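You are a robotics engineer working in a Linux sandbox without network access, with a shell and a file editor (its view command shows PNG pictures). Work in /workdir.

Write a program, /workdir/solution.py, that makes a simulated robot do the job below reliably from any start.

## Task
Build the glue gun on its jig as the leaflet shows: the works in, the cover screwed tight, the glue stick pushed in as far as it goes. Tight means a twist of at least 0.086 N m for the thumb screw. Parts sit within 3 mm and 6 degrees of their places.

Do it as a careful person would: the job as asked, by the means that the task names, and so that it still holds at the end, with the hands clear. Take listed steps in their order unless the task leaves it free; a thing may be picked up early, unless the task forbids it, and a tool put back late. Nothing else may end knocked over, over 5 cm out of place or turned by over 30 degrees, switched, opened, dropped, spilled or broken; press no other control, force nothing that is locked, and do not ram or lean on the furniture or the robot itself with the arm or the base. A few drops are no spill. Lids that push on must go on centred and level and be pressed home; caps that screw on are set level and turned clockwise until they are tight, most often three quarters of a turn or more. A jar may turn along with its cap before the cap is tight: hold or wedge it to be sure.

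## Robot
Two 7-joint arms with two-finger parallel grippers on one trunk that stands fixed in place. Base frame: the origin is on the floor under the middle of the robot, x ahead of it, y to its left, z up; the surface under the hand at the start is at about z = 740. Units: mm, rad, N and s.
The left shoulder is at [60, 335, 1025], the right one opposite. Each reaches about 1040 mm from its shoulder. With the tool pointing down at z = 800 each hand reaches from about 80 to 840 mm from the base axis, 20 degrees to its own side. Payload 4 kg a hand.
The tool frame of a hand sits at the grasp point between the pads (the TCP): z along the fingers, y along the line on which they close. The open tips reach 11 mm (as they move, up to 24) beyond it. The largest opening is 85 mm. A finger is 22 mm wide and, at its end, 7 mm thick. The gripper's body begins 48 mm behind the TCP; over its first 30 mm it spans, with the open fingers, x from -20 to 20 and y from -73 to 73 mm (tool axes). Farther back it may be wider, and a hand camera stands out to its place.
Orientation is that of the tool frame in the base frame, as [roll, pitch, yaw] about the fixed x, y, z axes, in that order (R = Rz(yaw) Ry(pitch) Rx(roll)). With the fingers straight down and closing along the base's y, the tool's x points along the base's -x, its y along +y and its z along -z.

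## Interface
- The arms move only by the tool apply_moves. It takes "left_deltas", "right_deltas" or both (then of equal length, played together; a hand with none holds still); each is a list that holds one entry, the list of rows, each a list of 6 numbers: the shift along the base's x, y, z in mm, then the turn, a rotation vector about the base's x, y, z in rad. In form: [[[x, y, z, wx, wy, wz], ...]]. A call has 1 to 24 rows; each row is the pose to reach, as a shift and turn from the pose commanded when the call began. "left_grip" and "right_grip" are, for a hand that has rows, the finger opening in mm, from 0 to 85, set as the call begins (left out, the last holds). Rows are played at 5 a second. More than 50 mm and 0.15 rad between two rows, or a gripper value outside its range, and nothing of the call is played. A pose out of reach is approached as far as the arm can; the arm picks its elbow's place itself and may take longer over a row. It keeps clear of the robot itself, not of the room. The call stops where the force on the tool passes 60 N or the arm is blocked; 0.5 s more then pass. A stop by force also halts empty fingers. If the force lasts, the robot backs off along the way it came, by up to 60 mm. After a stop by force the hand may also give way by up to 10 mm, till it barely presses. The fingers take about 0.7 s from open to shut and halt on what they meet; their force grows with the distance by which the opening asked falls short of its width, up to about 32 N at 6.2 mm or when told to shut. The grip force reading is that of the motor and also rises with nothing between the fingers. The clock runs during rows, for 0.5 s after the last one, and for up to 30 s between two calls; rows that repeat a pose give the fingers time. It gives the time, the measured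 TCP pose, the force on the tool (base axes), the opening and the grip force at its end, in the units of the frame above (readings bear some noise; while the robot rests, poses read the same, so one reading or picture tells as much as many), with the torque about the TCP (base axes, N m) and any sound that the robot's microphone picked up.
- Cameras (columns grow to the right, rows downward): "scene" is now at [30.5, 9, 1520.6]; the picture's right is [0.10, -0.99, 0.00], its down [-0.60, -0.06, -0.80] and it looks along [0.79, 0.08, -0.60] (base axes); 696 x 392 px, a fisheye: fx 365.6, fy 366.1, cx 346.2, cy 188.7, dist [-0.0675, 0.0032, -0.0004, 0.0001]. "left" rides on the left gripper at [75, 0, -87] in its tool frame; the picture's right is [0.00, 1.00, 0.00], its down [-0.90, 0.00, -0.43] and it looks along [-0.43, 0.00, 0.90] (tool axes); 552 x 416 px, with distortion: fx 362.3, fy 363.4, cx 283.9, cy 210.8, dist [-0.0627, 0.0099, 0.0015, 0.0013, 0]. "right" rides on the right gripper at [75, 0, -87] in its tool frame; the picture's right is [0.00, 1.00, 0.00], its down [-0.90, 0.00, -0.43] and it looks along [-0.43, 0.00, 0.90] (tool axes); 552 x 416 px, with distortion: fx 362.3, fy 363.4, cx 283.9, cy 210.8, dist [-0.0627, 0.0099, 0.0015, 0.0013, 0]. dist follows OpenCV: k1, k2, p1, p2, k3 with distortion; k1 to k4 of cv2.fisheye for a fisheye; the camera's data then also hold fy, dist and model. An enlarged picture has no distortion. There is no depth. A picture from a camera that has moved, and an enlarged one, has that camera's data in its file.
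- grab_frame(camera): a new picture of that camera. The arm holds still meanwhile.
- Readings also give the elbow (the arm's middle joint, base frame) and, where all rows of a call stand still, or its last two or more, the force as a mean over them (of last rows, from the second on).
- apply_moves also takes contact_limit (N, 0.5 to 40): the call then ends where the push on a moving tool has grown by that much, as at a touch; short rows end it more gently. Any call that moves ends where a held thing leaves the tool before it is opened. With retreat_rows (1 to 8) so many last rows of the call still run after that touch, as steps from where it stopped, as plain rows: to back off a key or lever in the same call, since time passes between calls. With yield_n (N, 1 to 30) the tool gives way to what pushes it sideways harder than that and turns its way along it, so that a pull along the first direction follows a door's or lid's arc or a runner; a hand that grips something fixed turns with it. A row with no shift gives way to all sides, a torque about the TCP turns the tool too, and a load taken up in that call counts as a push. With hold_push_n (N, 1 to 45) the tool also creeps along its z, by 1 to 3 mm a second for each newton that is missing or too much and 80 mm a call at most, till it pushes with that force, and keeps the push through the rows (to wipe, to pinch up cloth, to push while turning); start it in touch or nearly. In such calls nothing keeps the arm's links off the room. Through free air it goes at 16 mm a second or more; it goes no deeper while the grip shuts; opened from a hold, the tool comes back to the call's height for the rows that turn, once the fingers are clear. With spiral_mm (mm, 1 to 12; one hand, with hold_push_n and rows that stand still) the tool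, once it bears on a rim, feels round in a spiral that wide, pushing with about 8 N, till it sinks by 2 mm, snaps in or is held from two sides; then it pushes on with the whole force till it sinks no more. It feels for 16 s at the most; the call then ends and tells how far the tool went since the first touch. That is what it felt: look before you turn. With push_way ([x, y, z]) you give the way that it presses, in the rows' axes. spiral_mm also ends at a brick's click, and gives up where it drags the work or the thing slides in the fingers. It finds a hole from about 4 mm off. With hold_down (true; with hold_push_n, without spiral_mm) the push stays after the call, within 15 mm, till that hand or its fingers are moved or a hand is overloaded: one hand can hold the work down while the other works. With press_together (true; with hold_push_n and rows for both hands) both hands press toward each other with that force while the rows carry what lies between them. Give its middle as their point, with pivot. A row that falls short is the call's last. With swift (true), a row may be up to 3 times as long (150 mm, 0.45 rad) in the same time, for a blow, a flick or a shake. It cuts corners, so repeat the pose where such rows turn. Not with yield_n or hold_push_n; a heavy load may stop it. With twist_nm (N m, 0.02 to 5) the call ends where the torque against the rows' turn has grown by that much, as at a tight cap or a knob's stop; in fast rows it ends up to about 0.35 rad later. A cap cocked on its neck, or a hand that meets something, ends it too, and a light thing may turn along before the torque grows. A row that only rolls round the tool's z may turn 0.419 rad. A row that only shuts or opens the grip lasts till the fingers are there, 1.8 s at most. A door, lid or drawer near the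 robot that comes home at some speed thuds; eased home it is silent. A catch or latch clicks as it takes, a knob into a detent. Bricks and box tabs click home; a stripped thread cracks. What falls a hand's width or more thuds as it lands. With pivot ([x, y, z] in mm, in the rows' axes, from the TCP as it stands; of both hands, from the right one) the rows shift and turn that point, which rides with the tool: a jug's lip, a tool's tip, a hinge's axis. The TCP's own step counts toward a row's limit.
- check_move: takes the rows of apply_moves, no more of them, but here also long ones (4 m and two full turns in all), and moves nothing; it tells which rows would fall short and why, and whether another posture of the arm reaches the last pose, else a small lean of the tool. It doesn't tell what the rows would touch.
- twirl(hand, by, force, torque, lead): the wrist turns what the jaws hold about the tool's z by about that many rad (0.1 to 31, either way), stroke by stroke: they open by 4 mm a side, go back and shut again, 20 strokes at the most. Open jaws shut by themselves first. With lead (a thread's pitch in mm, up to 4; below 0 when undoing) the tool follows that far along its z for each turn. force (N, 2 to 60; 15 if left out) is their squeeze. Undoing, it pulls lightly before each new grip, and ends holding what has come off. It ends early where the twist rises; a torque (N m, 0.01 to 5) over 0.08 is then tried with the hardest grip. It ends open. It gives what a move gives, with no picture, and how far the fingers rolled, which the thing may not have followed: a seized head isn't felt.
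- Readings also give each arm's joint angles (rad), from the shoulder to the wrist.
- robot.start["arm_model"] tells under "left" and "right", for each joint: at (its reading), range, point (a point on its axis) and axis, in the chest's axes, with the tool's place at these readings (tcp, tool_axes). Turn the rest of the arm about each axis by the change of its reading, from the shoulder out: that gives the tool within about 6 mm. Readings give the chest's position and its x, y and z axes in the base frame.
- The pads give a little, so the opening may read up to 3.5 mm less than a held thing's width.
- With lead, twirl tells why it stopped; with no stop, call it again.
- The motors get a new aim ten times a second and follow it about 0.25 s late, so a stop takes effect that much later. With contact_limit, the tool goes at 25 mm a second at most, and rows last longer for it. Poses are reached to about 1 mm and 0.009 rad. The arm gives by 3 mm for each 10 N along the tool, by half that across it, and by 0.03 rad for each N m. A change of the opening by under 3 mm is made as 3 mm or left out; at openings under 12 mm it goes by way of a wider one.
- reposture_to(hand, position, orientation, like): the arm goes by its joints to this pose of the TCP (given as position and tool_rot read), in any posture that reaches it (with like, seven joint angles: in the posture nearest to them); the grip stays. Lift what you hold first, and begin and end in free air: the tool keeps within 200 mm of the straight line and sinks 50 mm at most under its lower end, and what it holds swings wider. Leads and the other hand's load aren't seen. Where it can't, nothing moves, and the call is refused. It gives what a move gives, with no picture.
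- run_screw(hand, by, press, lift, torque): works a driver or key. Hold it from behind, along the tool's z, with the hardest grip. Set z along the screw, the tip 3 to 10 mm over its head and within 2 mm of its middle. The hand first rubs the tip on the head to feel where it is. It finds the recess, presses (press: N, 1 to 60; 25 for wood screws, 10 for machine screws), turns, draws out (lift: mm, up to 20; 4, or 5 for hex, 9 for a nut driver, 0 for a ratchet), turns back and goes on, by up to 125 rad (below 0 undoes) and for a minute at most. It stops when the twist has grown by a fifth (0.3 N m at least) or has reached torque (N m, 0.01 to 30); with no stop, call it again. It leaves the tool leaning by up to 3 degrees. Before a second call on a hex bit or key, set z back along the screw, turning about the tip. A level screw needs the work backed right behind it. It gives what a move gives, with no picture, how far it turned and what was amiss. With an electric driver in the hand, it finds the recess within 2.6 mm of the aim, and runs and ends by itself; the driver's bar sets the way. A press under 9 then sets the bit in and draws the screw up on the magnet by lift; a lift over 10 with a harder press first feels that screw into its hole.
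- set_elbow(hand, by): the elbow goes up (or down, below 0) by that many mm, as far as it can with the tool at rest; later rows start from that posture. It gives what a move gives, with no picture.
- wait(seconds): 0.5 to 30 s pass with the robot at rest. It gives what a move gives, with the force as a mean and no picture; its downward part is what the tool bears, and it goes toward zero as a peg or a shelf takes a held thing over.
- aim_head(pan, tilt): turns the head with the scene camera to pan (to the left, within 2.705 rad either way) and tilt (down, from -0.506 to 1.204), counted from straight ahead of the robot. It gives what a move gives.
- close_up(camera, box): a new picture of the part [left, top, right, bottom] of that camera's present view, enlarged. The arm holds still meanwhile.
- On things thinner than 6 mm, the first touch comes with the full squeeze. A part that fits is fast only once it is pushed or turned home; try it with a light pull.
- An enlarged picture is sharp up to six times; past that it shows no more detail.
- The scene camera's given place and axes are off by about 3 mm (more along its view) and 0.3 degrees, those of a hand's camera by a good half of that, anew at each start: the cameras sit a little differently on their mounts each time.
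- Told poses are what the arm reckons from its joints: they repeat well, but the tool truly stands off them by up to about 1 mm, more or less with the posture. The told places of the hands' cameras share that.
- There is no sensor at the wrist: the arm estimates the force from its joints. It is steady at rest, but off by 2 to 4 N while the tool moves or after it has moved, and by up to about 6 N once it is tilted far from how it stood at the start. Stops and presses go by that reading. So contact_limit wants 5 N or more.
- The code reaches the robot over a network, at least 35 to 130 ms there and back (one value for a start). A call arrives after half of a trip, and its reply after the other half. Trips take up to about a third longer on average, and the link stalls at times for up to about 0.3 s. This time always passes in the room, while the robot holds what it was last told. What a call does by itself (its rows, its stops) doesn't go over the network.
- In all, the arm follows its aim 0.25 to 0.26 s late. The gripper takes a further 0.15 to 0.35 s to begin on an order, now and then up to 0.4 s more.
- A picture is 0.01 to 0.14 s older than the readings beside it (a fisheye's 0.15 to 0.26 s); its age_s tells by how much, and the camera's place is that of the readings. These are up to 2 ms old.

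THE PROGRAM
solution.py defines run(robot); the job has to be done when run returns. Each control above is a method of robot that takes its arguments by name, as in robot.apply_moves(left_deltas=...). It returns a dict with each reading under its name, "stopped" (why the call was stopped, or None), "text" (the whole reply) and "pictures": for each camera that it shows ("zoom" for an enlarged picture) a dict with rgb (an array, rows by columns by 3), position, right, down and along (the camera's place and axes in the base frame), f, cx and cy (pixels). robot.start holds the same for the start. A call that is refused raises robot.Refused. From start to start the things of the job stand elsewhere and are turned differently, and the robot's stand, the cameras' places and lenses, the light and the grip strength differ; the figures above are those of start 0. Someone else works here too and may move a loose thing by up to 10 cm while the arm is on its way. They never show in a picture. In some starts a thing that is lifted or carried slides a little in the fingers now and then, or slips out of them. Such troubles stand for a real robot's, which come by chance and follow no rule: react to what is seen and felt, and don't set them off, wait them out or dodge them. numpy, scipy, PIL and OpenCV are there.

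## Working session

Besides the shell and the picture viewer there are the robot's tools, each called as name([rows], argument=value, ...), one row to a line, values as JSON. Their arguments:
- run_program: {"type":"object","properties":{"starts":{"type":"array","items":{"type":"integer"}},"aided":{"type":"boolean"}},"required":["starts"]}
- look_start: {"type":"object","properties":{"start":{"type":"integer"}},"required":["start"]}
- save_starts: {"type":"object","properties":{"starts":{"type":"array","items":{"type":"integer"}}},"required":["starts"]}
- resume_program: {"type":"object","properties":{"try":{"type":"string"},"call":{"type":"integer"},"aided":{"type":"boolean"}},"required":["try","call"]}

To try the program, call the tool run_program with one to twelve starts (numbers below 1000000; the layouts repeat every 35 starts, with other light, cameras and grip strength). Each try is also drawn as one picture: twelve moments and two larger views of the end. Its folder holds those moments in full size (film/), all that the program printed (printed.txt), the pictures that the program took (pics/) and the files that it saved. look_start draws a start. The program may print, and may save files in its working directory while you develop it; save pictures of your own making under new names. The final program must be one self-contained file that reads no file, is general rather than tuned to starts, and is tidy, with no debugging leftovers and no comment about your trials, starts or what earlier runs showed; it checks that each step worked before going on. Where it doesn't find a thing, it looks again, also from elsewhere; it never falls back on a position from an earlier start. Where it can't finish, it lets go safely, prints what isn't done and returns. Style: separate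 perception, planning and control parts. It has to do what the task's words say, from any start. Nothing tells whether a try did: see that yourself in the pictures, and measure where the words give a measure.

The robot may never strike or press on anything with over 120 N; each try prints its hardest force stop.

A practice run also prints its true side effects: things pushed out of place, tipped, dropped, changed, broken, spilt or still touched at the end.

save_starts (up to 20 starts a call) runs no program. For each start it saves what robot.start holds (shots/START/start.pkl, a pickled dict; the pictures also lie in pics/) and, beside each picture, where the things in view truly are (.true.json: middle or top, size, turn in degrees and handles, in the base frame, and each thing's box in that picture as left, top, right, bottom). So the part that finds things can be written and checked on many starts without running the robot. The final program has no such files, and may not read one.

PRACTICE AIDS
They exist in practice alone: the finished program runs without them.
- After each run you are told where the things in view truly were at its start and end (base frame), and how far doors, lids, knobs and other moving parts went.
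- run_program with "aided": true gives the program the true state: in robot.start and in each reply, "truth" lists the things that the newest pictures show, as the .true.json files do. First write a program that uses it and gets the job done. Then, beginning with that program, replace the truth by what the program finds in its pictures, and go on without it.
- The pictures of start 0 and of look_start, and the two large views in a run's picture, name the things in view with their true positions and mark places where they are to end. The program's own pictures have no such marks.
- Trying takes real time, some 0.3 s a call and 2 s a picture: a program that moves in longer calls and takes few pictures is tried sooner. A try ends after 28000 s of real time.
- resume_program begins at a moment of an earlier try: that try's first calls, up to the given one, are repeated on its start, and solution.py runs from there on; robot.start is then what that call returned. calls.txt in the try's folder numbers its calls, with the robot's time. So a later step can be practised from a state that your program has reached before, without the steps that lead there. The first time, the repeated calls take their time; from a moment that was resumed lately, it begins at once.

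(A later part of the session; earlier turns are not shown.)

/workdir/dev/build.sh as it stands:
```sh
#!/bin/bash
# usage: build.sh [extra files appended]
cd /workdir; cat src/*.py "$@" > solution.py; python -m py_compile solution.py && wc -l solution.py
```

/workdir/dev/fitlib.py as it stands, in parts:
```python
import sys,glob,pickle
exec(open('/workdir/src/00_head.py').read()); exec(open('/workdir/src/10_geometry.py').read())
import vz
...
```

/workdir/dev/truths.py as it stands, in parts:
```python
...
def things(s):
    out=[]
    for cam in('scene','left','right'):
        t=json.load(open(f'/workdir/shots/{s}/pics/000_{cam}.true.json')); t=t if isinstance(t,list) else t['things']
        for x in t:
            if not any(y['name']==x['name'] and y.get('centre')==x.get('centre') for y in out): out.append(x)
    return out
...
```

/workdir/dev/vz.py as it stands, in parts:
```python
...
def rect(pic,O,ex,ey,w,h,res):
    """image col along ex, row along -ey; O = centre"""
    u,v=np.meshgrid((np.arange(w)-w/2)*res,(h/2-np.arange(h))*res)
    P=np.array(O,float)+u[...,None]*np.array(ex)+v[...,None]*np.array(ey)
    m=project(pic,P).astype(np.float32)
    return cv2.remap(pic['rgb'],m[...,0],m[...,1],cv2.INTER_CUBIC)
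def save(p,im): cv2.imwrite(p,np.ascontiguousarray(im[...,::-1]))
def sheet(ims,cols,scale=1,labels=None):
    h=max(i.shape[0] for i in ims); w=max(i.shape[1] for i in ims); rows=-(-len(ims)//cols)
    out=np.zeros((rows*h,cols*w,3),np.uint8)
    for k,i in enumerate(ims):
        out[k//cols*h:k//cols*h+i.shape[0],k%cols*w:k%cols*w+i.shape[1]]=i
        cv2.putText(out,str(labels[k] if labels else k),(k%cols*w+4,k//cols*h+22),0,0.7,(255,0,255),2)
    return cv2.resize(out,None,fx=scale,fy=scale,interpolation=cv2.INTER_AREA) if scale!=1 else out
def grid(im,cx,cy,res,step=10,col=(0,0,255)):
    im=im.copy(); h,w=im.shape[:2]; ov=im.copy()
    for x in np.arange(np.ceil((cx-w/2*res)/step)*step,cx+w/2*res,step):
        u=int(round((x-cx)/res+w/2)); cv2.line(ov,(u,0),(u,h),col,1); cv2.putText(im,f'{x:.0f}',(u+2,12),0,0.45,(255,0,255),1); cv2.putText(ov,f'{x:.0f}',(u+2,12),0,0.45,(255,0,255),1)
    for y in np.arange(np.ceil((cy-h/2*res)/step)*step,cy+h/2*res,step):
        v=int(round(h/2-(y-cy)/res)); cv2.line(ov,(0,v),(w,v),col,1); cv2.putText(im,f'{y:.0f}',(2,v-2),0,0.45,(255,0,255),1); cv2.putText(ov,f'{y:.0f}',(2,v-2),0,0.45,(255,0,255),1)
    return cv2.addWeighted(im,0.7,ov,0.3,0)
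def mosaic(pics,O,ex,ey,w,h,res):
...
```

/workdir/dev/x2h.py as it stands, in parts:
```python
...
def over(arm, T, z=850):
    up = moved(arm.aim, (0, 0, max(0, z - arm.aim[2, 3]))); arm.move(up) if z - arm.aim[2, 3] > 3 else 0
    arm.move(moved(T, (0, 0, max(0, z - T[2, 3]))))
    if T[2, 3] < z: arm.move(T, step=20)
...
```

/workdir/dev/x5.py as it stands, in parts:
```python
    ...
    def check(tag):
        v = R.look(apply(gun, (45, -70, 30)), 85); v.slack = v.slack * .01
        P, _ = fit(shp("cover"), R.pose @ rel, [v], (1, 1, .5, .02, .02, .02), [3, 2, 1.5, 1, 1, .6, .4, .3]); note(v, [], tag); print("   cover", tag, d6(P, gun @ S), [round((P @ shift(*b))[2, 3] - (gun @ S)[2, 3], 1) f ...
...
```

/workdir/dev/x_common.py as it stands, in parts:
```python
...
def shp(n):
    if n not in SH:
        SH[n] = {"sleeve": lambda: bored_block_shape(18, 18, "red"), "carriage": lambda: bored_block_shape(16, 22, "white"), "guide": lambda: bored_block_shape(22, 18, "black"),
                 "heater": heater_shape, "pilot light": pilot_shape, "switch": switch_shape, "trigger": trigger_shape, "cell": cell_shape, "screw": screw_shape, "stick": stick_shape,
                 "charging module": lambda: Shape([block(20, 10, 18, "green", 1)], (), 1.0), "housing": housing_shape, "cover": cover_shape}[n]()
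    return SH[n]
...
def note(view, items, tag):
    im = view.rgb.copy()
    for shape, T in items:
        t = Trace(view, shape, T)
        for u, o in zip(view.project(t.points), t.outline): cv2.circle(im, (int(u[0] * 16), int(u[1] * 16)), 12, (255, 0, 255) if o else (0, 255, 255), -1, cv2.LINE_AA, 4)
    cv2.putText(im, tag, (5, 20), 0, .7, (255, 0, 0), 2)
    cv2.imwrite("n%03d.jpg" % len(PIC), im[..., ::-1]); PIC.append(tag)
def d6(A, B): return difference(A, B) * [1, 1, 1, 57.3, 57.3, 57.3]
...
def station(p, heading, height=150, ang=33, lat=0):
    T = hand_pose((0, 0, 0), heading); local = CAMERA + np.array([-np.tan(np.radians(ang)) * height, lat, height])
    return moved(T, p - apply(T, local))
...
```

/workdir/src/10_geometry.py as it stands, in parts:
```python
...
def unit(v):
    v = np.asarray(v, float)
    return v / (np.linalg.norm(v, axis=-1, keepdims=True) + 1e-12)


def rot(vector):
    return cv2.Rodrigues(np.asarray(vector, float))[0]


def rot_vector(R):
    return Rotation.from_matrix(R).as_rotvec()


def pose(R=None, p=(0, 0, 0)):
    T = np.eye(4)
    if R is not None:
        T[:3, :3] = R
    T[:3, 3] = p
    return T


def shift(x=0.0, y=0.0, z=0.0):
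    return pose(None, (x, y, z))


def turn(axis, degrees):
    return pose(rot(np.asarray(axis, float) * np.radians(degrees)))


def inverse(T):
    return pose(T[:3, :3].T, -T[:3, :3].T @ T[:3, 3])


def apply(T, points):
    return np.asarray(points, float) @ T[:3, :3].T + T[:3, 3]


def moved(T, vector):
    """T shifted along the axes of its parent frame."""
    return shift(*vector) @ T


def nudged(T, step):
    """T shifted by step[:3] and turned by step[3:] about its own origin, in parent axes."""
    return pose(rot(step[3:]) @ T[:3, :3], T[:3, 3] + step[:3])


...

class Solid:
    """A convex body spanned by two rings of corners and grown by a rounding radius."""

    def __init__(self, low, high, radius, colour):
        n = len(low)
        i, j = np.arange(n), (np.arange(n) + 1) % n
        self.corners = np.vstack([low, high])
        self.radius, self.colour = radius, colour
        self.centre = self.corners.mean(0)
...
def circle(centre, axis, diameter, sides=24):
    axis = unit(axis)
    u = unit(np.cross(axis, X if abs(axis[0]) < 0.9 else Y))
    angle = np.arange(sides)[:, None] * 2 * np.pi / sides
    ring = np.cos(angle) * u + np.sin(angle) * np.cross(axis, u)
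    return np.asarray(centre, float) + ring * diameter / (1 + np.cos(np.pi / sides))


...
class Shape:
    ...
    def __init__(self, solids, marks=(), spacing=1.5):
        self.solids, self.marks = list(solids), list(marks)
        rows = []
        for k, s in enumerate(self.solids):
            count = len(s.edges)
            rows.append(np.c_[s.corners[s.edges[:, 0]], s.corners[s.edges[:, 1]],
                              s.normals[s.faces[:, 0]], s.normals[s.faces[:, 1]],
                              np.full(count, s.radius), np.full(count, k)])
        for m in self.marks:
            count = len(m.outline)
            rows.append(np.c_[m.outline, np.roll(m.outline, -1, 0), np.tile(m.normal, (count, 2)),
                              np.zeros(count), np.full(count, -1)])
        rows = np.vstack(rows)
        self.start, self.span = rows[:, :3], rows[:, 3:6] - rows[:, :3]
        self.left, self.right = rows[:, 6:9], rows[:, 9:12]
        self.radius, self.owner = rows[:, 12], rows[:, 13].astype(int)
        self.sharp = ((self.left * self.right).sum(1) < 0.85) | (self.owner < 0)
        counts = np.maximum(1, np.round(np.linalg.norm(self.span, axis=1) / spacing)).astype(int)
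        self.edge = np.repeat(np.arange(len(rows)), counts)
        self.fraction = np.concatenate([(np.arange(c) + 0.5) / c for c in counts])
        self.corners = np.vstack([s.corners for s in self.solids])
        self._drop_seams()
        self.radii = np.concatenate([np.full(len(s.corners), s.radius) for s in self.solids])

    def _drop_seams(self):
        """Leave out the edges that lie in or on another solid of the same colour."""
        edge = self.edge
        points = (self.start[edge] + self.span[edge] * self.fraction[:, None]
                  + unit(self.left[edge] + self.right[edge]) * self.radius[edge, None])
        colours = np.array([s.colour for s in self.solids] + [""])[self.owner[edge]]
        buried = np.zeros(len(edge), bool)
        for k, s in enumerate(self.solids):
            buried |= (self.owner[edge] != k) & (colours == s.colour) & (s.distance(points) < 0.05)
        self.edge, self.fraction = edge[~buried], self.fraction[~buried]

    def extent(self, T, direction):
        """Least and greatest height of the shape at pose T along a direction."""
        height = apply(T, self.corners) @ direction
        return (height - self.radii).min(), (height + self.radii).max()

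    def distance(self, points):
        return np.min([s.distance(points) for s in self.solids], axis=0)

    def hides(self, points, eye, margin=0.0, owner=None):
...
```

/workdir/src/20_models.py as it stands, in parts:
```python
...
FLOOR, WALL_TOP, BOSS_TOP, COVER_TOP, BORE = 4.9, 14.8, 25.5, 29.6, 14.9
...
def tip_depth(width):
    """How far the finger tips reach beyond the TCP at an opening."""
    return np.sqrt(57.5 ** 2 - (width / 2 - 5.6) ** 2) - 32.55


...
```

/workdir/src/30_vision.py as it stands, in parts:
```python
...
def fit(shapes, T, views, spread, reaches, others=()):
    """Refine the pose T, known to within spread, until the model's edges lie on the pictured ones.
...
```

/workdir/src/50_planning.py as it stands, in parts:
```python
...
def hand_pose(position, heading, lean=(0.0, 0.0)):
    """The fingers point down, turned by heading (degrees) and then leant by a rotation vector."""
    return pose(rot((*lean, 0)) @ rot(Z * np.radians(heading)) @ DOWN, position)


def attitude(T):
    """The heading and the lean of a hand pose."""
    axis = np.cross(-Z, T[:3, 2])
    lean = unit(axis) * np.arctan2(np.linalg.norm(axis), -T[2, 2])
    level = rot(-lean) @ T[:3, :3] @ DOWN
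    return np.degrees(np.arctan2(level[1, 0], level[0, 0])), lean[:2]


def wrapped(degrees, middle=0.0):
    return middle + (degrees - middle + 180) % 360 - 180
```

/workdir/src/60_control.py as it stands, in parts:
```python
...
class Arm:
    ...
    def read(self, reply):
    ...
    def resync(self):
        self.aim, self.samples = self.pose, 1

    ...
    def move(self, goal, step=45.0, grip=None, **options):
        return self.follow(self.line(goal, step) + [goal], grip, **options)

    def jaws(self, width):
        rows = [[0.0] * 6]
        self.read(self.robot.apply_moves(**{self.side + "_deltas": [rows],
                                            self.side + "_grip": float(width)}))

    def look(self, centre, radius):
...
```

View /tmp/a.png

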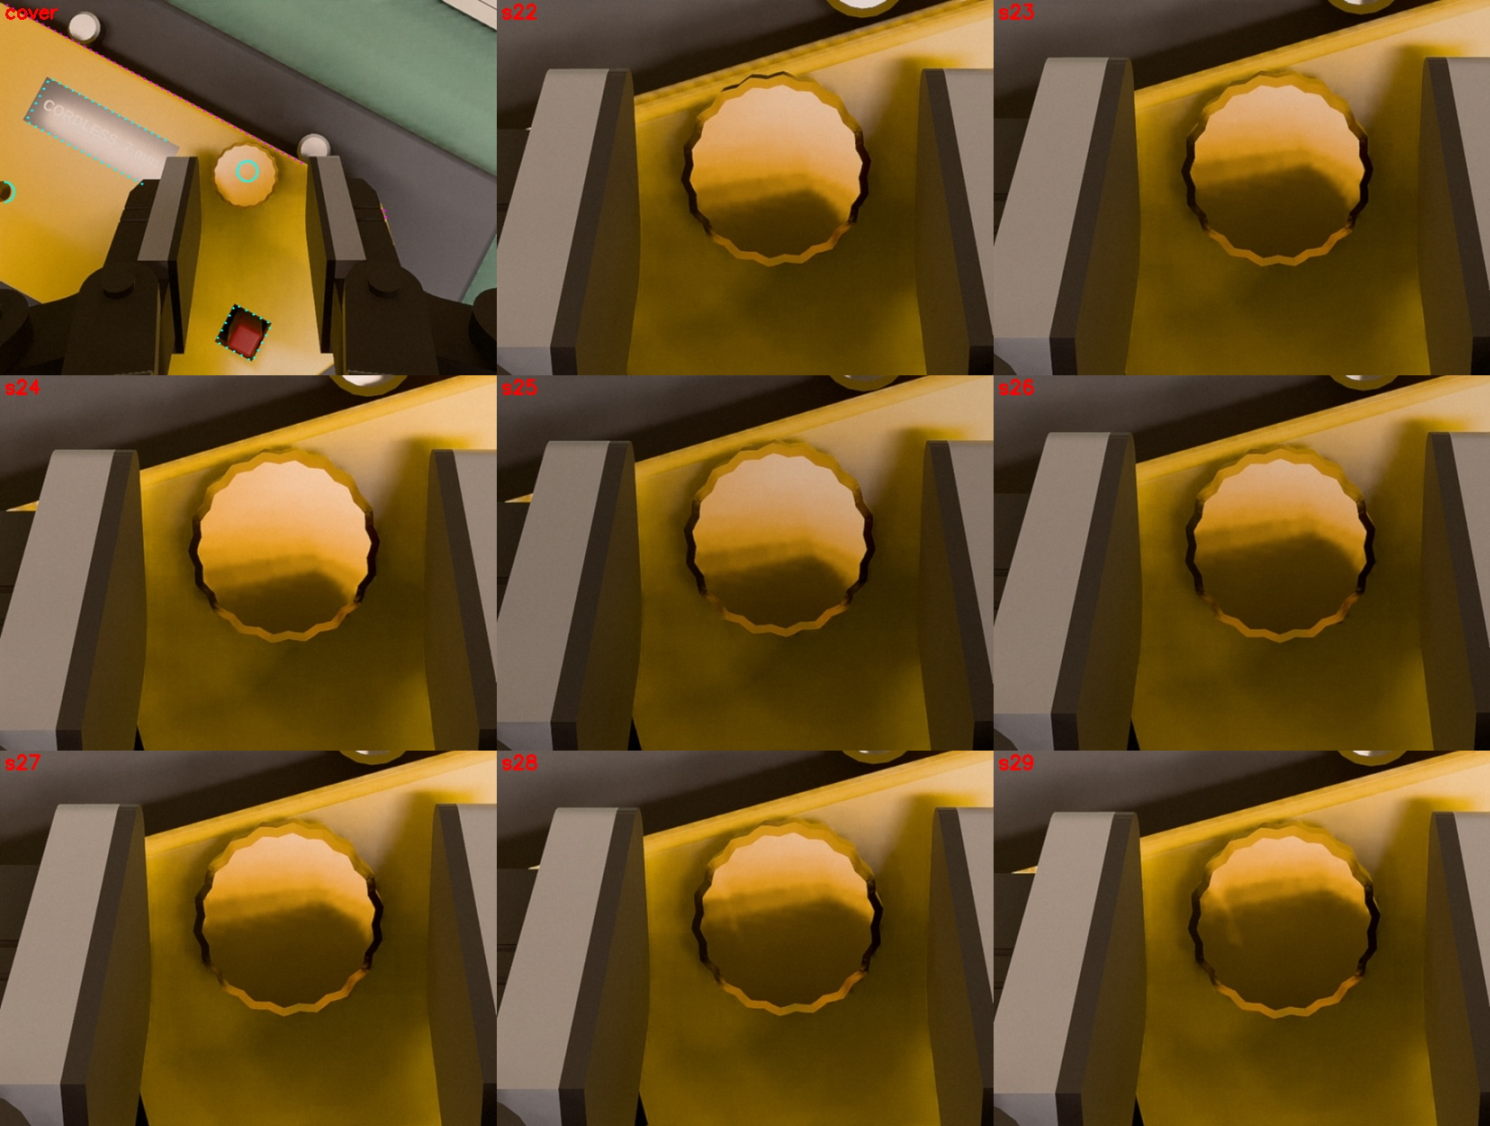

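```bash
cd /workdir
tail -1 runs/028_start6/calls.txt; cat > dev/x10.py <<'E'
def tail(r): return [l for l in r["text"].split("\n") if not l.startswith(("left", "right", "time", "chest", "head"))]
def run(robot):
    L, R = Arm(robot, "left"), Arm(robot, "right"); R.heading = wrapped(R.heading, -180)
    R.mount = shift(1.28, 1.74, 2.18) @ pose(rot(np.radians([-.12, 0, .1]))); C = shift(740.6, 71.8, 781.4) @ turn(Z, -90.79)
    R.move(moved(R.aim, (0, 0, 60))); R.resync(); R.jaws(85); V = []
    over(R, station(np.array([690, 30, 781.]), -60, 170, 30)); v = R.look((690, 30, 781), 100); C, _ = fit(shp("cover"), C, [v], (2, 2, .3, .001, .001, .02), [3, 2, 1.5, 1, 1, .6, .4, .3]); gun = C @ shift(z=-COVER_TOP); print(gun[:3, 3]); note(v, [(shp("cover"), C)], "cover")
    T = shift(798.5, -175, 763.3) @ turn(Z, -90)
    for h in (-5, -60): over(R, station(T[:3, 3], h, 150, 50)); V.append(R.look(T[:3, 3], 90))
    T1, _ = fit(shp("stick"), T, V, (2, 3, 1, .02, .001, .03), [4, 3, 2, 2, 1, 1, .5, .3]); print("stick", d6(T1, T)); note(V[0], [(shp("stick"), T1)], "stick"); T = T1
    pick = T @ shift(64) @ turn(X, -12) @ hand_pose((0, 0, tip_depth(7) - 5), 180); 
    if pick[0, 2] < 0: pick = T @ shift(64) @ turn(X, 12) @ hand_pose((0, 0, tip_depth(7) - 5), 180)
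    print(pick.round(2)); pick = pick @ turn(Z, 180) if pick[1, 0] < 0 else pick; print(attitude(pick))
    R.jaws(19); over(R, moved(pick, (0, 0, 25)), 830); print(R.move(pick, step=8, contact_limit=8)); R.jaws(0); print("w", R.width, d6(R.pose, pick)); rel = inverse(R.pose) @ T; rel[1, 3] = 0
    R.move(moved(R.aim, (0, 0, 30)), step=10); S = lambda tip: gun @ shift(tip + 75, 0, BORE); over(R, moved(S(90) @ inverse(rel), (0, 0, 30)), 830); R.move(S(80) @ inverse(rel), step=10)
    v = R.look(apply(gun, (100, 0, 15)), 70); note(v, [(shp("stick"), R.pose @ rel)], "before"); v.slack *= .01
    P, _ = fit(shp("stick"), R.pose @ rel, [v], (1, 1, .3, .005, .001, .02), [3, 2, 1, 1, .5, .3]); print("in hand", d6(P, R.pose @ rel), "tip", apply(inverse(gun) @ P, (-75, 0, 0)))
    for tip in (72, 64, 50, 30, 12, 0, -15, -25, -35, -40, -44, -48, -52):
        st = R.move(S(tip) @ inverse(rel), step=5, contact_limit=15); print(tip, bool(st), apply(inverse(gun) @ R.pose @ rel, (-75, 0, 0)), R.force, R.width, tail(R.reply)[:1] if not st else "")
        if st and tip < -42: break
    note(R.look(apply(gun, (90, 0, 15)), 40), [(shp("stick"), R.pose @ rel)], "in"); R.jaws(19); note(R.look(apply(gun, (90, 0, 15)), 40), [(shp("stick"), R.pose @ rel)], "open")
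    end = R.aim; R.move(moved(end, (0, -32, 0))); R.jaws(0); print("push")
    for lim in (10, 20, 30, 40):
        st = R.move(moved(end, (0, 0, 0)), step=3, contact_limit=lim); print(lim, bool(st), d6(R.pose, end)[:3], R.force, tail(R.reply)[:1] if not st else "")
    R.move(moved(end, (0, -35, 0))); R.jaws(60); note(R.look(apply(gun, (90, 0, 15)), 50), [(shp("stick"), S(-42))], "pushed"); R.move(moved(R.aim, (0, 0, 80)))
E
dev/build.sh dev/x_common.py dev/x2h.py dev/x10.py
```

```text
473 753.9 s close_up
702 solution.py
```

resume_program(try="021_start6", call=305)

```text
start 6: the program crashed; ended at 445 s after 4 calls; force stops 0; side effects: none; picture: runs/029_start6/film.png
truly, at the start (base frame, mm): heater middle [753.0, 282.0, 758.0], turned -90.0 degrees; red stick sleeve middle [641.0, 361.0, 758.0], turned -4.0 degrees; white feed carriage middle [702.0, 325.0, 758.0], turned 71.0 degrees; black stick guide middle [711.0, 253.0, 758.0], turned -26.0 degrees; glue gun trigger middle [511.0, 240.0, 748.0], turned 92.0 degrees; power switch middle [747.0, 389.0, 762.0], turned 112.0 degrees; pilot light module middle [774.0, 371.0, 761.0], turned -89.0 degrees; battery cell middle [623.0, 311.0, 757.0], turned -90.0 degrees; charging module middle [671.0, 369.0, 757.0], turned -98.0 degrees; glue gun cover middle [666.0, -179.0, 755.0], turned -90.0 degrees; long glue stick middle [799.0, -175.0, 763.0], turned -90.0 degrees; thumb screw middle [741.0, -66.0, 748.0], turned -43.0 degrees; thumb screw middle [593.0, -145.0, 761.0], turned -90.0 degrees; thumb screw middle [504.0, -222.0, 748.0], turned -67.0 degrees; right gun parts board middle [688.0, -175.0, 752.0], turned -90.0 degrees; left gun parts board middle [678.0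, 310.0, 748.0], turned -90.0 degrees
truly, at the end (base frame, mm): heater middle [741.0, 148.0, 767.0], turned -90.0 degrees; black stick guide middle [740.0, 18.0, 767.0], turned 90.0 degrees; glue gun trigger middle [688.0, 70.0, 765.0], turned -88.0 degrees; power switch middle [716.0, 25.0, 771.0], turned 90.0 degrees; pilot light module middle [719.0, 48.0, 770.0], turned -90.0 degrees; glue gun cover middle [674.0, 73.0, 774.0], turned -91.0 degrees; long glue stick middle [799.0, -175.0, 763.0], turned -90.0 degrees; thumb screw middle [741.0, -66.0, 748.0], turned -43.0 degrees; glue gun housing middle [673.0, 73.0, 765.0], turned -90.0 degrees; glue gun jig middle [678.0, 80.0, 750.0], turned -90.0 degrees; right gun parts board middle [688.0, -175.0, 752.0], turned -90.0 degrees; glue gun leaflet middle [929.0, 46.0, 873.0], turned -91.0 degrees; left gun parts board middle [678.0, 310.0, 748.0], turned -90.0 degrees; denim shorts middle [647.0, 664.0, 773.0], its own corners (two of the hem, then the upper outer ends) [[637.0, 618.0, 741.0], [767.0, 627.0, 741.0], [765.0, 732.0, 746.0], [617.0, 757.0, 742.0]], the middle of its top edge [723.0, 684.0, 741.0], 18% lying open
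Traceback (most recent call last):
  File "solution.py", line 684, in run
    over(R, station(np.array([690, 30, 781.]), -60, 170, 30)); v = R.look((690, 30, 781), 100); C, _ = fit(shp("cover"), C, [v], (2, 2, .3, .001, .001, .02), [3, 2, 1.5, 1, 1, .6, .4, .3]); gun = C @ shift(z=-COVER_TOP); print(gun[:3, 3]); note(v, [(shp("cover"), C)], "cover")
    ~~~~^^^^^^^^^^^^^^^^^^^^^^^^^^^^^^^^^^^^^^^^^^^^^^^^^^^^^
  File "solution.py", line 664, in over
    arm.move(moved(T, (0, 0, max(0, z - T[2, 3]))))
    ~~~~~~~~^^^^^^^^^^^^^^^^^^^^^^^^^^^^^^^^^^^^^^^
  File "solution.py", line 598, in move
    return self.follow(self.line(goal, step) + [goal], grip, **options)
           ~~~~~~~~~~~^^^^^^^^^^^^^^^^^^^^^^^^^^^^^^^^^^^^^^^^^^^^^^^^^
  File "solution.py", line 580, in follow
    stopped = self.read(self.robot.apply_moves(**orders, **options))["stopped"]
                        ~~~~~~~~~~~~~~~~~~~~~~^^^^^^^^^^^^^^^^^^^^^
Refused: row 1 steps farther than a row can; nothing moved
```

```bash
cd /workdir && python - <<'E'
import json,glob,pickle,sys,numpy as np
sys.path.insert(0,'dev'); import truths
seen=set()
for s in (0,3,19):
    for x in truths.things(s):
        if s==0 or x.get('tilt') or x['name'] not in seen: seen.add(x['name']); print(s,{k:v for k,v in x.items() if k!='box'})
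t=json.load(open('shots/0/pics/000_scene.true.json')); print(type(t), list(t) if isinstance(t,dict) else '')
st=pickle.load(open('shots/6/start.pkl','rb'))
for c,p in st['pictures'].items(): print(c,{k:(v if k!='rgb' else v.shape) for k,v in p.items()})
E
grep -ho "glue gun leaflet middle [^;]*" runs/*/printed.txt | sort | uniq -c
```

```text
0 {'name': 'heater', 'centre': [777.0, 152.0, 758.0], 'size': [69.0, 20.0, 20.0], 'yaw': 60.0, 'tilt': 0, 'foot_top_z': [748.0, 768.0]}
0 {'name': 'red stick sleeve', 'centre': [744.0, 289.0, 758.0], 'size': [18.0, 18.0, 20.0], 'yaw': 174.0, 'tilt': 0, 'foot_top_z': [748.0, 768.0]}
0 {'name': 'white feed carriage', 'centre': [750.0, 231.0, 758.0], 'size': [16.0, 22.0, 20.0], 'yaw': 49.0, 'tilt': 0, 'foot_top_z': [748.0, 768.0]}
0 {'name': 'black stick guide', 'centre': [696.0, 171.0, 758.0], 'size': [22.0, 18.0, 20.0], 'yaw': 14.0, 'tilt': 0, 'foot_top_z': [748.0, 768.0]}
0 {'name': 'glue gun trigger', 'centre': [534.0, 192.0, 748.0], 'size': [24.0, 56.0, 18.0], 'yaw': -168.0, 'tilt': 3, 'foot_top_z': [738.0, 759.0]}
0 {'name': 'power switch', 'centre': [616.0, 318.0, 746.0], 'size': [18.0, 12.0, 28.0], 'yaw': -149.0, 'tilt': 90, 'foot_top_z': [740.0, 752.0]}
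0 {'name': 'pilot light module', 'centre': [779.0, 288.0, 761.0], 'size': [11.0, 11.0, 27.0], 'yaw': 73.0, 'tilt': 0, 'foot_top_z': [748.0, 775.0]}
0 {'name': 'battery cell', 'centre': [515.0, 66.0, 749.0], 'size': [18.0, 65.0, 18.0], 'yaw': 125.0, 'tilt': 0, 'foot_top_z': [740.0, 758.0]}
0 {'name': 'charging module', 'centre': [573.0, 304.0, 745.0], 'size': [20.0, 10.0, 18.0], 'yaw': 164.0, 'tilt': 90, 'foot_top_z': [740.0, 750.0]}
0 {'name': 'glue gun cover', 'centre': [666.0, -279.0, 755.0], 'size': [167.0, 178.0, 15.0], 'yaw': -90.0, 'tilt': 0, 'foot_top_z': [748.0, 763.0]}
0 {'name': 'long glue stick', 'centre': [799.0, -275.0, 763.0], 'size': [150.0, 7.0, 7.0], 'yaw': -90.0, 'tilt': 8, 'foot_top_z': [760.0, 767.0]}
0 {'name': 'thumb screw', 'centre': [588.0, -172.0, 749.0], 'size': [16.0, 16.0, 23.0], 'yaw': 166.0, 'tilt': 98, 'foot_top_z': [738.0, 761.0]}
0 {'name': 'thumb screw', 'centre': [593.0, -245.0, 761.0], 'size': [16.0, 16.0, 23.0], 'yaw': -90.0, 'tilt': 0, 'foot_top_z': [750.0, 773.0]}
0 {'name': 'thumb screw', 'centre': [547.0, -279.0, 748.0], 'size': [16.0, 16.0, 23.0], 'yaw': -144.0, 'tilt': 90, 'foot_top_z': [740.0, 756.0]}
0 {'name': 'right gun parts board', 'centre': [688.0, -275.0, 752.0], 'size': [200.0, 250.0, 24.0], 'yaw': -90.0, 'tilt': 0, 'foot_top_z': [740.0, 764.0]}
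0 {'name': 'glue gun housing', 'centre': [673.0, -28.0, 765.0], 'size': [167.0, 178.0, 26.0], 'yaw': -90.0, 'tilt': 0, 'foot_top_z': [752.0, 777.0]}
3 {'name': 'glue gun trigger', 'centre': [576.0, 110.0, 756.0], 'size': [24.0, 56.0, 18.0], 'yaw': -90.0, 'tilt': 3, 'foot_top_z': [746.0, 767.0]}
3 {'name': 'power switch', 'centre': [665.0, 269.0, 746.0], 'size': [18.0, 12.0, 28.0], 'yaw': 14.0, 'tilt': 90, 'foot_top_z': [740.0, 752.0]}
3 {'name': 'long glue stick', 'centre': [749.0, -325.0, 763.0], 'size': [150.0, 7.0, 7.0], 'yaw': -90.0, 'tilt': 8, 'foot_top_z': [760.0, 767.0]}
3 {'name': 'thumb screw', 'centre': [479.0, -366.0, 748.0], 'size': [16.0, 16.0, 23.0], 'yaw': 142.0, 'tilt': 90, 'foot_top_z': [740.0, 756.0]}
3 {'name': 'left gun parts board', 'centre': [628.0, 160.0, 748.0], 'size': [160.0, 220.0, 16.0], 'yaw': -90.0, 'tilt': 0, 'foot_top_z': [740.0, 756.0]}
3 {'name': 'glue gun jig', 'centre': [628.0, -70.0, 750.0], 'size': [230.0, 220.0, 20.0], 'yaw': -90.0, 'tilt': 0, 'foot_top_z': [740.0, 760.0]}
19 {'name': 'red stick sleeve', 'centre': [649.0, 213.0, 749.0], 'size': [18.0, 18.0, 20.0], 'yaw': 66.0, 'tilt': 90, 'foot_top_z': [740.0, 758.0]}
19 {'name': 'black stick guide', 'centre': [689.0, 8.0, 751.0], 'size': [22.0, 18.0, 20.0], 'yaw': 136.0, 'tilt': 90, 'foot_top_z': [740.0, 762.0]}
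19 {'name': 'glue gun trigger', 'centre': [627.0, 12.0, 749.0], 'size': [24.0, 56.0, 18.0], 'yaw': 3.0, 'tilt': 90, 'foot_top_z': [734.0, 764.0]}
19 {'name': 'battery cell', 'centre': [487.0, 135.0, 749.0], 'size': [18.0, 65.0, 18.0], 'yaw': 145.0, 'tilt': 140, 'foot_top_z': [736.0, 762.0]}
19 {'name': 'charging module', 'centre': [571.0, 199.0, 753.0], 'size': [20.0, 10.0, 18.0], 'yaw': -99.0, 'tilt': 38, 'foot_top_z': [739.0, 766.0]}
19 {'name': 'long glue stick', 'centre': [799.0, -375.0, 763.0], 'size': [150.0, 7.0, 7.0], 'yaw': -90.0, 'tilt': 8, 'foot_top_z': [760.0, 767.0]}
19 {'name': 'thumb screw', 'centre': [537.0, -394.0, 748.0], 'size': [16.0, 16.0, 23.0], 'yaw': -160.0, 'tilt': 90, 'foot_top_z': [740.0, 756.0]}
<class 'dict'> ['time_s', 'things']
scene {'position': array([  27.7,   -2.5, 1513.5]), 'right': array([-0.0299, -0.9996,  0.    ]), 'down': array([-0.6656,  0.0199, -0.746 ]), 'along': array([ 0.7457, -0.0223, -0.6659]), 'f': 365.6, 'cx': 346.2, 'cy': 188.7, 'fy': 366.1, 'dist': array([-0.0675,  0.0032, -0.0004,  0.0001]), 'model': 'fisheye', 'age_s': 0.203, 'rgb': (392, 696, 3)}
right {'position': array([ 435.7, -190.2, 1135.1]), 'right': array([-1.5e-03,  1.0e+00, -2.0e-04]), 'down': array([0.9022, 0.0015, 0.4315]), 'along': array([ 4.315e-01,  5.000e-04, -9.022e-01]), 'f': 362.3, 'cx': 283.9, 'cy': 210.8, 'fy': 363.4, 'dist': array([-0.0627,  0.0099,  0.0015,  0.0013,  0.    ]), 'model': 'radial', 'age_s': 0.047, 'rgb': (416, 552, 3)}
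left {'position': array([ 389.6,  281.1, 1132.3]), 'right': array([-0.0019,  1.    , -0.0015]), 'down': array([0.9016, 0.0024, 0.4324]), 'along': array([ 4.324e-01, -5.000e-04, -9.016e-01]), 'f': 362.3, 'cx': 283.9, 'cy': 210.8, 'fy': 363.4, 'dist': array([-0.0627,  0.0099,  0.0015,  0.0013,  0.    ]), 'model': 'radial', 'age_s': 0.043, 'rgb': (416, 552, 3)}
```

```bash
cd /workdir && python - <<'E'
import sys,pickle,cv2,numpy as np; sys.path.insert(0,'dev'); import vz
P=pickle.load(open('data/p13.pkl','rb')); print(type(P),len(P)); 
L=P if isinstance(P,list) else list(P.values())
print([ (k if not isinstance(k,dict) else list(k)) for k in L[:1]])
import glob
print(len(glob.glob('runs/015_start6/pics/*.png')), sorted(glob.glob('runs/00[2-9]*/pics/*scene*.png'))[:10])
E
```

```text
<class 'list'> 174
[['position', 'right', 'down', 'along', 'f', 'cx', 'cy', 'fy', 'dist', 'model', 'age_s', 'rgb', 'tag', 'side', 'tcp', 'rpy', 'width', 'q', 'truth']]
46 ['runs/002_start1/pics/000_scene.png', 'runs/003_start0/pics/000_scene.png', 'runs/005_start0/pics/000_scene.png', 'runs/006_start0/pics/000_scene.png', 'runs/007_start13/pics/000_scene.png', 'runs/008_start13/pics/000_scene.png', 'runs/009_start6/pics/000_scene.png']
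```

```bash
cd /workdir && python - <<'E'
import sys,pickle,cv2,json,glob,numpy as np; sys.path.insert(0,'dev'); import vz
P=pickle.load(open('data/p13.pkl','rb')); seen=set()
for p in P:
    for x in p['truth'] or []:
        if x['name'] in('glue gun leaflet','denim shorts','yellow backdrop cloth','left gun parts board','glue gun jig') and x['name'] not in seen: seen.add(x['name']); print({k:v for k,v in x.items() if k!='box'})
for f in glob.glob('runs/*/pics/*.true.json')[:0]: print(f)
print(sorted(set(p['tag'] for p in P if isinstance(p['tag'],str)))[:60])
ims=[p for p in P if p['side']=='left' and p['f']<500]
m=vz.mosaic([p for p in P if p['side']=='left'],(611,228,748),(0,-1,0),(1,0,0),700,900,0.3)
m=vz.grid(m,0,0,0.3,20)
a=cv2.imread('runs/021_start6/film.png')[...,::-1]; print(a.shape)
vz.save('/tmp/a.png',m)
E
```

```text
['c1', 'c2', 'c3', 'carr', 'cell', 'charge', 'f', 'fz', 'guide', 'heater', 'k1', 'k2', 'lf', 'pilot', 'rack', 'rf', 's1', 's2', 's3', 'sleeve', 'switch', 'trigger']
(1000, 1280, 3)
```

View /tmp/a.png

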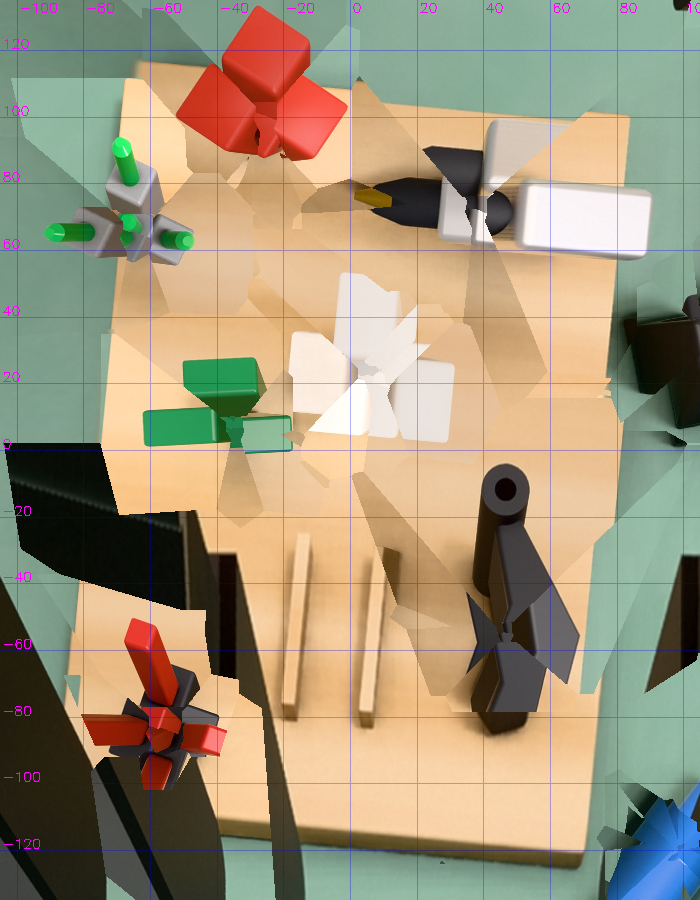

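```bash
cd /workdir && mkdir -p old && cp -r src old/src_s2
cat > src/00_head.py <<'E'
"""Builds the cordless glue gun on its jig, step by step as the leaflet shows.

The file has these parts: geometry, the models of the things, perception, planning, control
and the job. Things are found and measured by fitting the edges of their models to pictures.
"""

import itertools
from collections import namedtuple
from functools import cached_property, lru_cache

import cv2
import numpy as np
from numpy.lib.stride_tricks import sliding_window_view
from scipy.ndimage import gaussian_filter1d
from scipy.spatial.transform import Rotation

E
python - <<'E'
s=open('/workdir/src/10_geometry.py').read()
s=s.replace('''def apply(T, points):
    return np.asarray(points, float) @ T[:3, :3].T + T[:3, 3]
''','''def apply(T, points):
    return np.asarray(points, float) @ T[:3, :3].T + T[:3, 3]


def apply_all(poses, points):
    return points @ poses[:, :3, :3].transpose(0, 2, 1) + poses[:, None, :3, 3]
''')
s=s.replace('''class Solid:''','''def tipped(start, end):
    """The smallest turn that takes one direction to another."""
    axis = np.cross(start, end)
    angle = np.arctan2(np.linalg.norm(axis), np.dot(start, end))
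    return pose(rot(angle * (unit(axis) if np.linalg.norm(axis) > 1e-9 else across(start))))


def across(axis):
    return unit(np.cross(axis, X if abs(axis[0]) < 0.9 else Y))


def levelled(T):
    return nudged(T, np.r_[0, 0, 0, rot_vector(tipped(T[:3, 2], Z)[:3, :3])])


def wrapped(degrees, middle=0.0):
    return middle + (degrees - middle + 180) % 360 - 180


class Solid:''')
s=s.replace("    u = unit(np.cross(axis, X if abs(axis[0]) < 0.9 else Y))\n","    u = across(axis)\n")
s=s.replace('''        self.corners = np.vstack([s.corners for s in self.solids])
        self._drop_seams()
        self.radii = np.concatenate([np.full(len(s.corners), s.radius) for s in self.solids])
''','''        self.corners = np.vstack([s.corners for s in self.solids])
        self.radii = np.concatenate([np.full(len(s.corners), s.radius) for s in self.solids])
        self._drop_seams()
        self.centre = (self.points.min(0) + self.points.max(0)) / 2
        self.reach = np.linalg.norm(self.points - self.centre, axis=1).max()
''')
s=s.replace("        self.edge, self.fraction = edge[~buried], self.fraction[~buried]\n","        self.edge, self.fraction = edge[~buried], self.fraction[~buried]\n        self.points = points[~buried]\n")
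s=s.replace('''    def extent(self, T, direction):
        """Least and greatest height of the shape at pose T along a direction."""
        height = apply(T, self.corners) @ direction
        return (height - self.radii).min(), (height + self.radii).max()

    def distance(self, points):
        return np.min([s.distance(points) for s in self.solids], axis=0)
''','''    def bottom(self, T):
        return (apply(T, self.corners)[:, 2] - self.radii).min()
''')
s+="\n\n"
open('/workdir/src/10_geometry.py','w').write(s)
E
python - <<'E'
import pickle,numpy as np,cv2,sys
sys.path.insert(0,'/workdir/dev'); import vz
for s in range(0,23,3):
    st=pickle.load(open(f'/workdir/shots/{s}/start.pkl','rb')); print(s,st['chest position'],st['chest axes'][0],st['arm_model']['left']['point'][:2],[ (c,p['f'],p['rgb'].shape[:2]) for c,p in st['pictures'].items()][:2], st['left_position'],st['right_position'])
ims=[]
for s in (0,3,9,19):
    p=pickle.load(open(f'/workdir/shots/{s}/start.pkl','rb'))['pictures']['scene']
    ims.append(vz.grid(vz.rect(p,(650,0,740),(0,-1,0),(1,0,0),800,450,2.5),0,650,2.5,100))
vz.save('/tmp/a.png',vz.sheet(ims,2))
E
```

```text
0 [0.1, 0.0, 1024.7] [1.0, 0.0, 0.0] [[60.0, 330.0, -128.4], [59.5, 335.4, 0.0]] [('scene', 365.6, (392, 696)), ('right', 362.3, (416, 552))] [482.9, 249.6, 1075.4] [505.8, -199.0, 1050.5]
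3 [0.2, 0.0, 1024.8] [1.0, 0.0004, 0.0] [[60.0, 330.0, -128.4], [59.3, 335.3, 0.0]] [('scene', 365.6, (392, 696)), ('right', 362.3, (416, 552))] [506.5, 197.3, 1004.1] [416.5, -194.6, 1075.8]
6 [-0.2, 0.0, 1024.6] [1.0, 0.0, 0.0] [[60.0, 330.0, -128.4], [56.7, 334.2, 0.0]] [('scene', 365.6, (392, 696)), ('right', 362.3, (416, 552))] [465.8, 280.5, 1045.5] [509.3, -189.6, 1046.1]
9 [0.1, -0.0, 1024.8] [1.0, 0.0004, 0.0] [[60.0, 330.0, -128.4], [56.7, 334.3, 0.0]] [('scene', 365.6, (392, 696)), ('right', 362.3, (416, 552))] [318.6, 563.2, 1052.4] [475.9, -263.8, 1004.0]
12 [-0.0, 0.0, 1024.8] [1.0, 0.0004, 0.0] [[60.0, 330.0, -128.4], [57.1, 334.5, 0.0]] [('scene', 365.6, (392, 696)), ('right', 362.3, (416, 552))] [479.9, 254.7, 1090.0] [507.3, -194.3, 1022.2]
15 [0.2, 0.0, 1024.9] [1.0, 0.0004, 0.0] [[60.0, 330.0, -128.4], [59.2, 335.3, 0.0]] [('scene', 365.6, (392, 696)), ('right', 362.3, (416, 552))] [503.1, 205.7, 1001.3] [482.3, -251.8, 1028.7]
18 [-0.0, 0.0, 1024.7] [1.0, 0.0004, 0.0] [[60.0, 330.0, -128.4], [58.4, 335.1, 0.0]] [('scene', 365.6, (392, 696)), ('right', 362.3, (416, 552))] [500.7, 211.5, 989.9] [428.8, -166.5, 1079.1]
21 [-0.2, -0.0, 1024.9] [1.0, 0.0004, 0.0] [[60.0, 330.0, -128.4], [57.5, 334.7, 0.0]] [('scene', 365.6, (392, 696)), ('right', 362.3, (416, 552))] [488.7, 238.1, 1060.5] [512.5, -180.0, 1039.7]
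```

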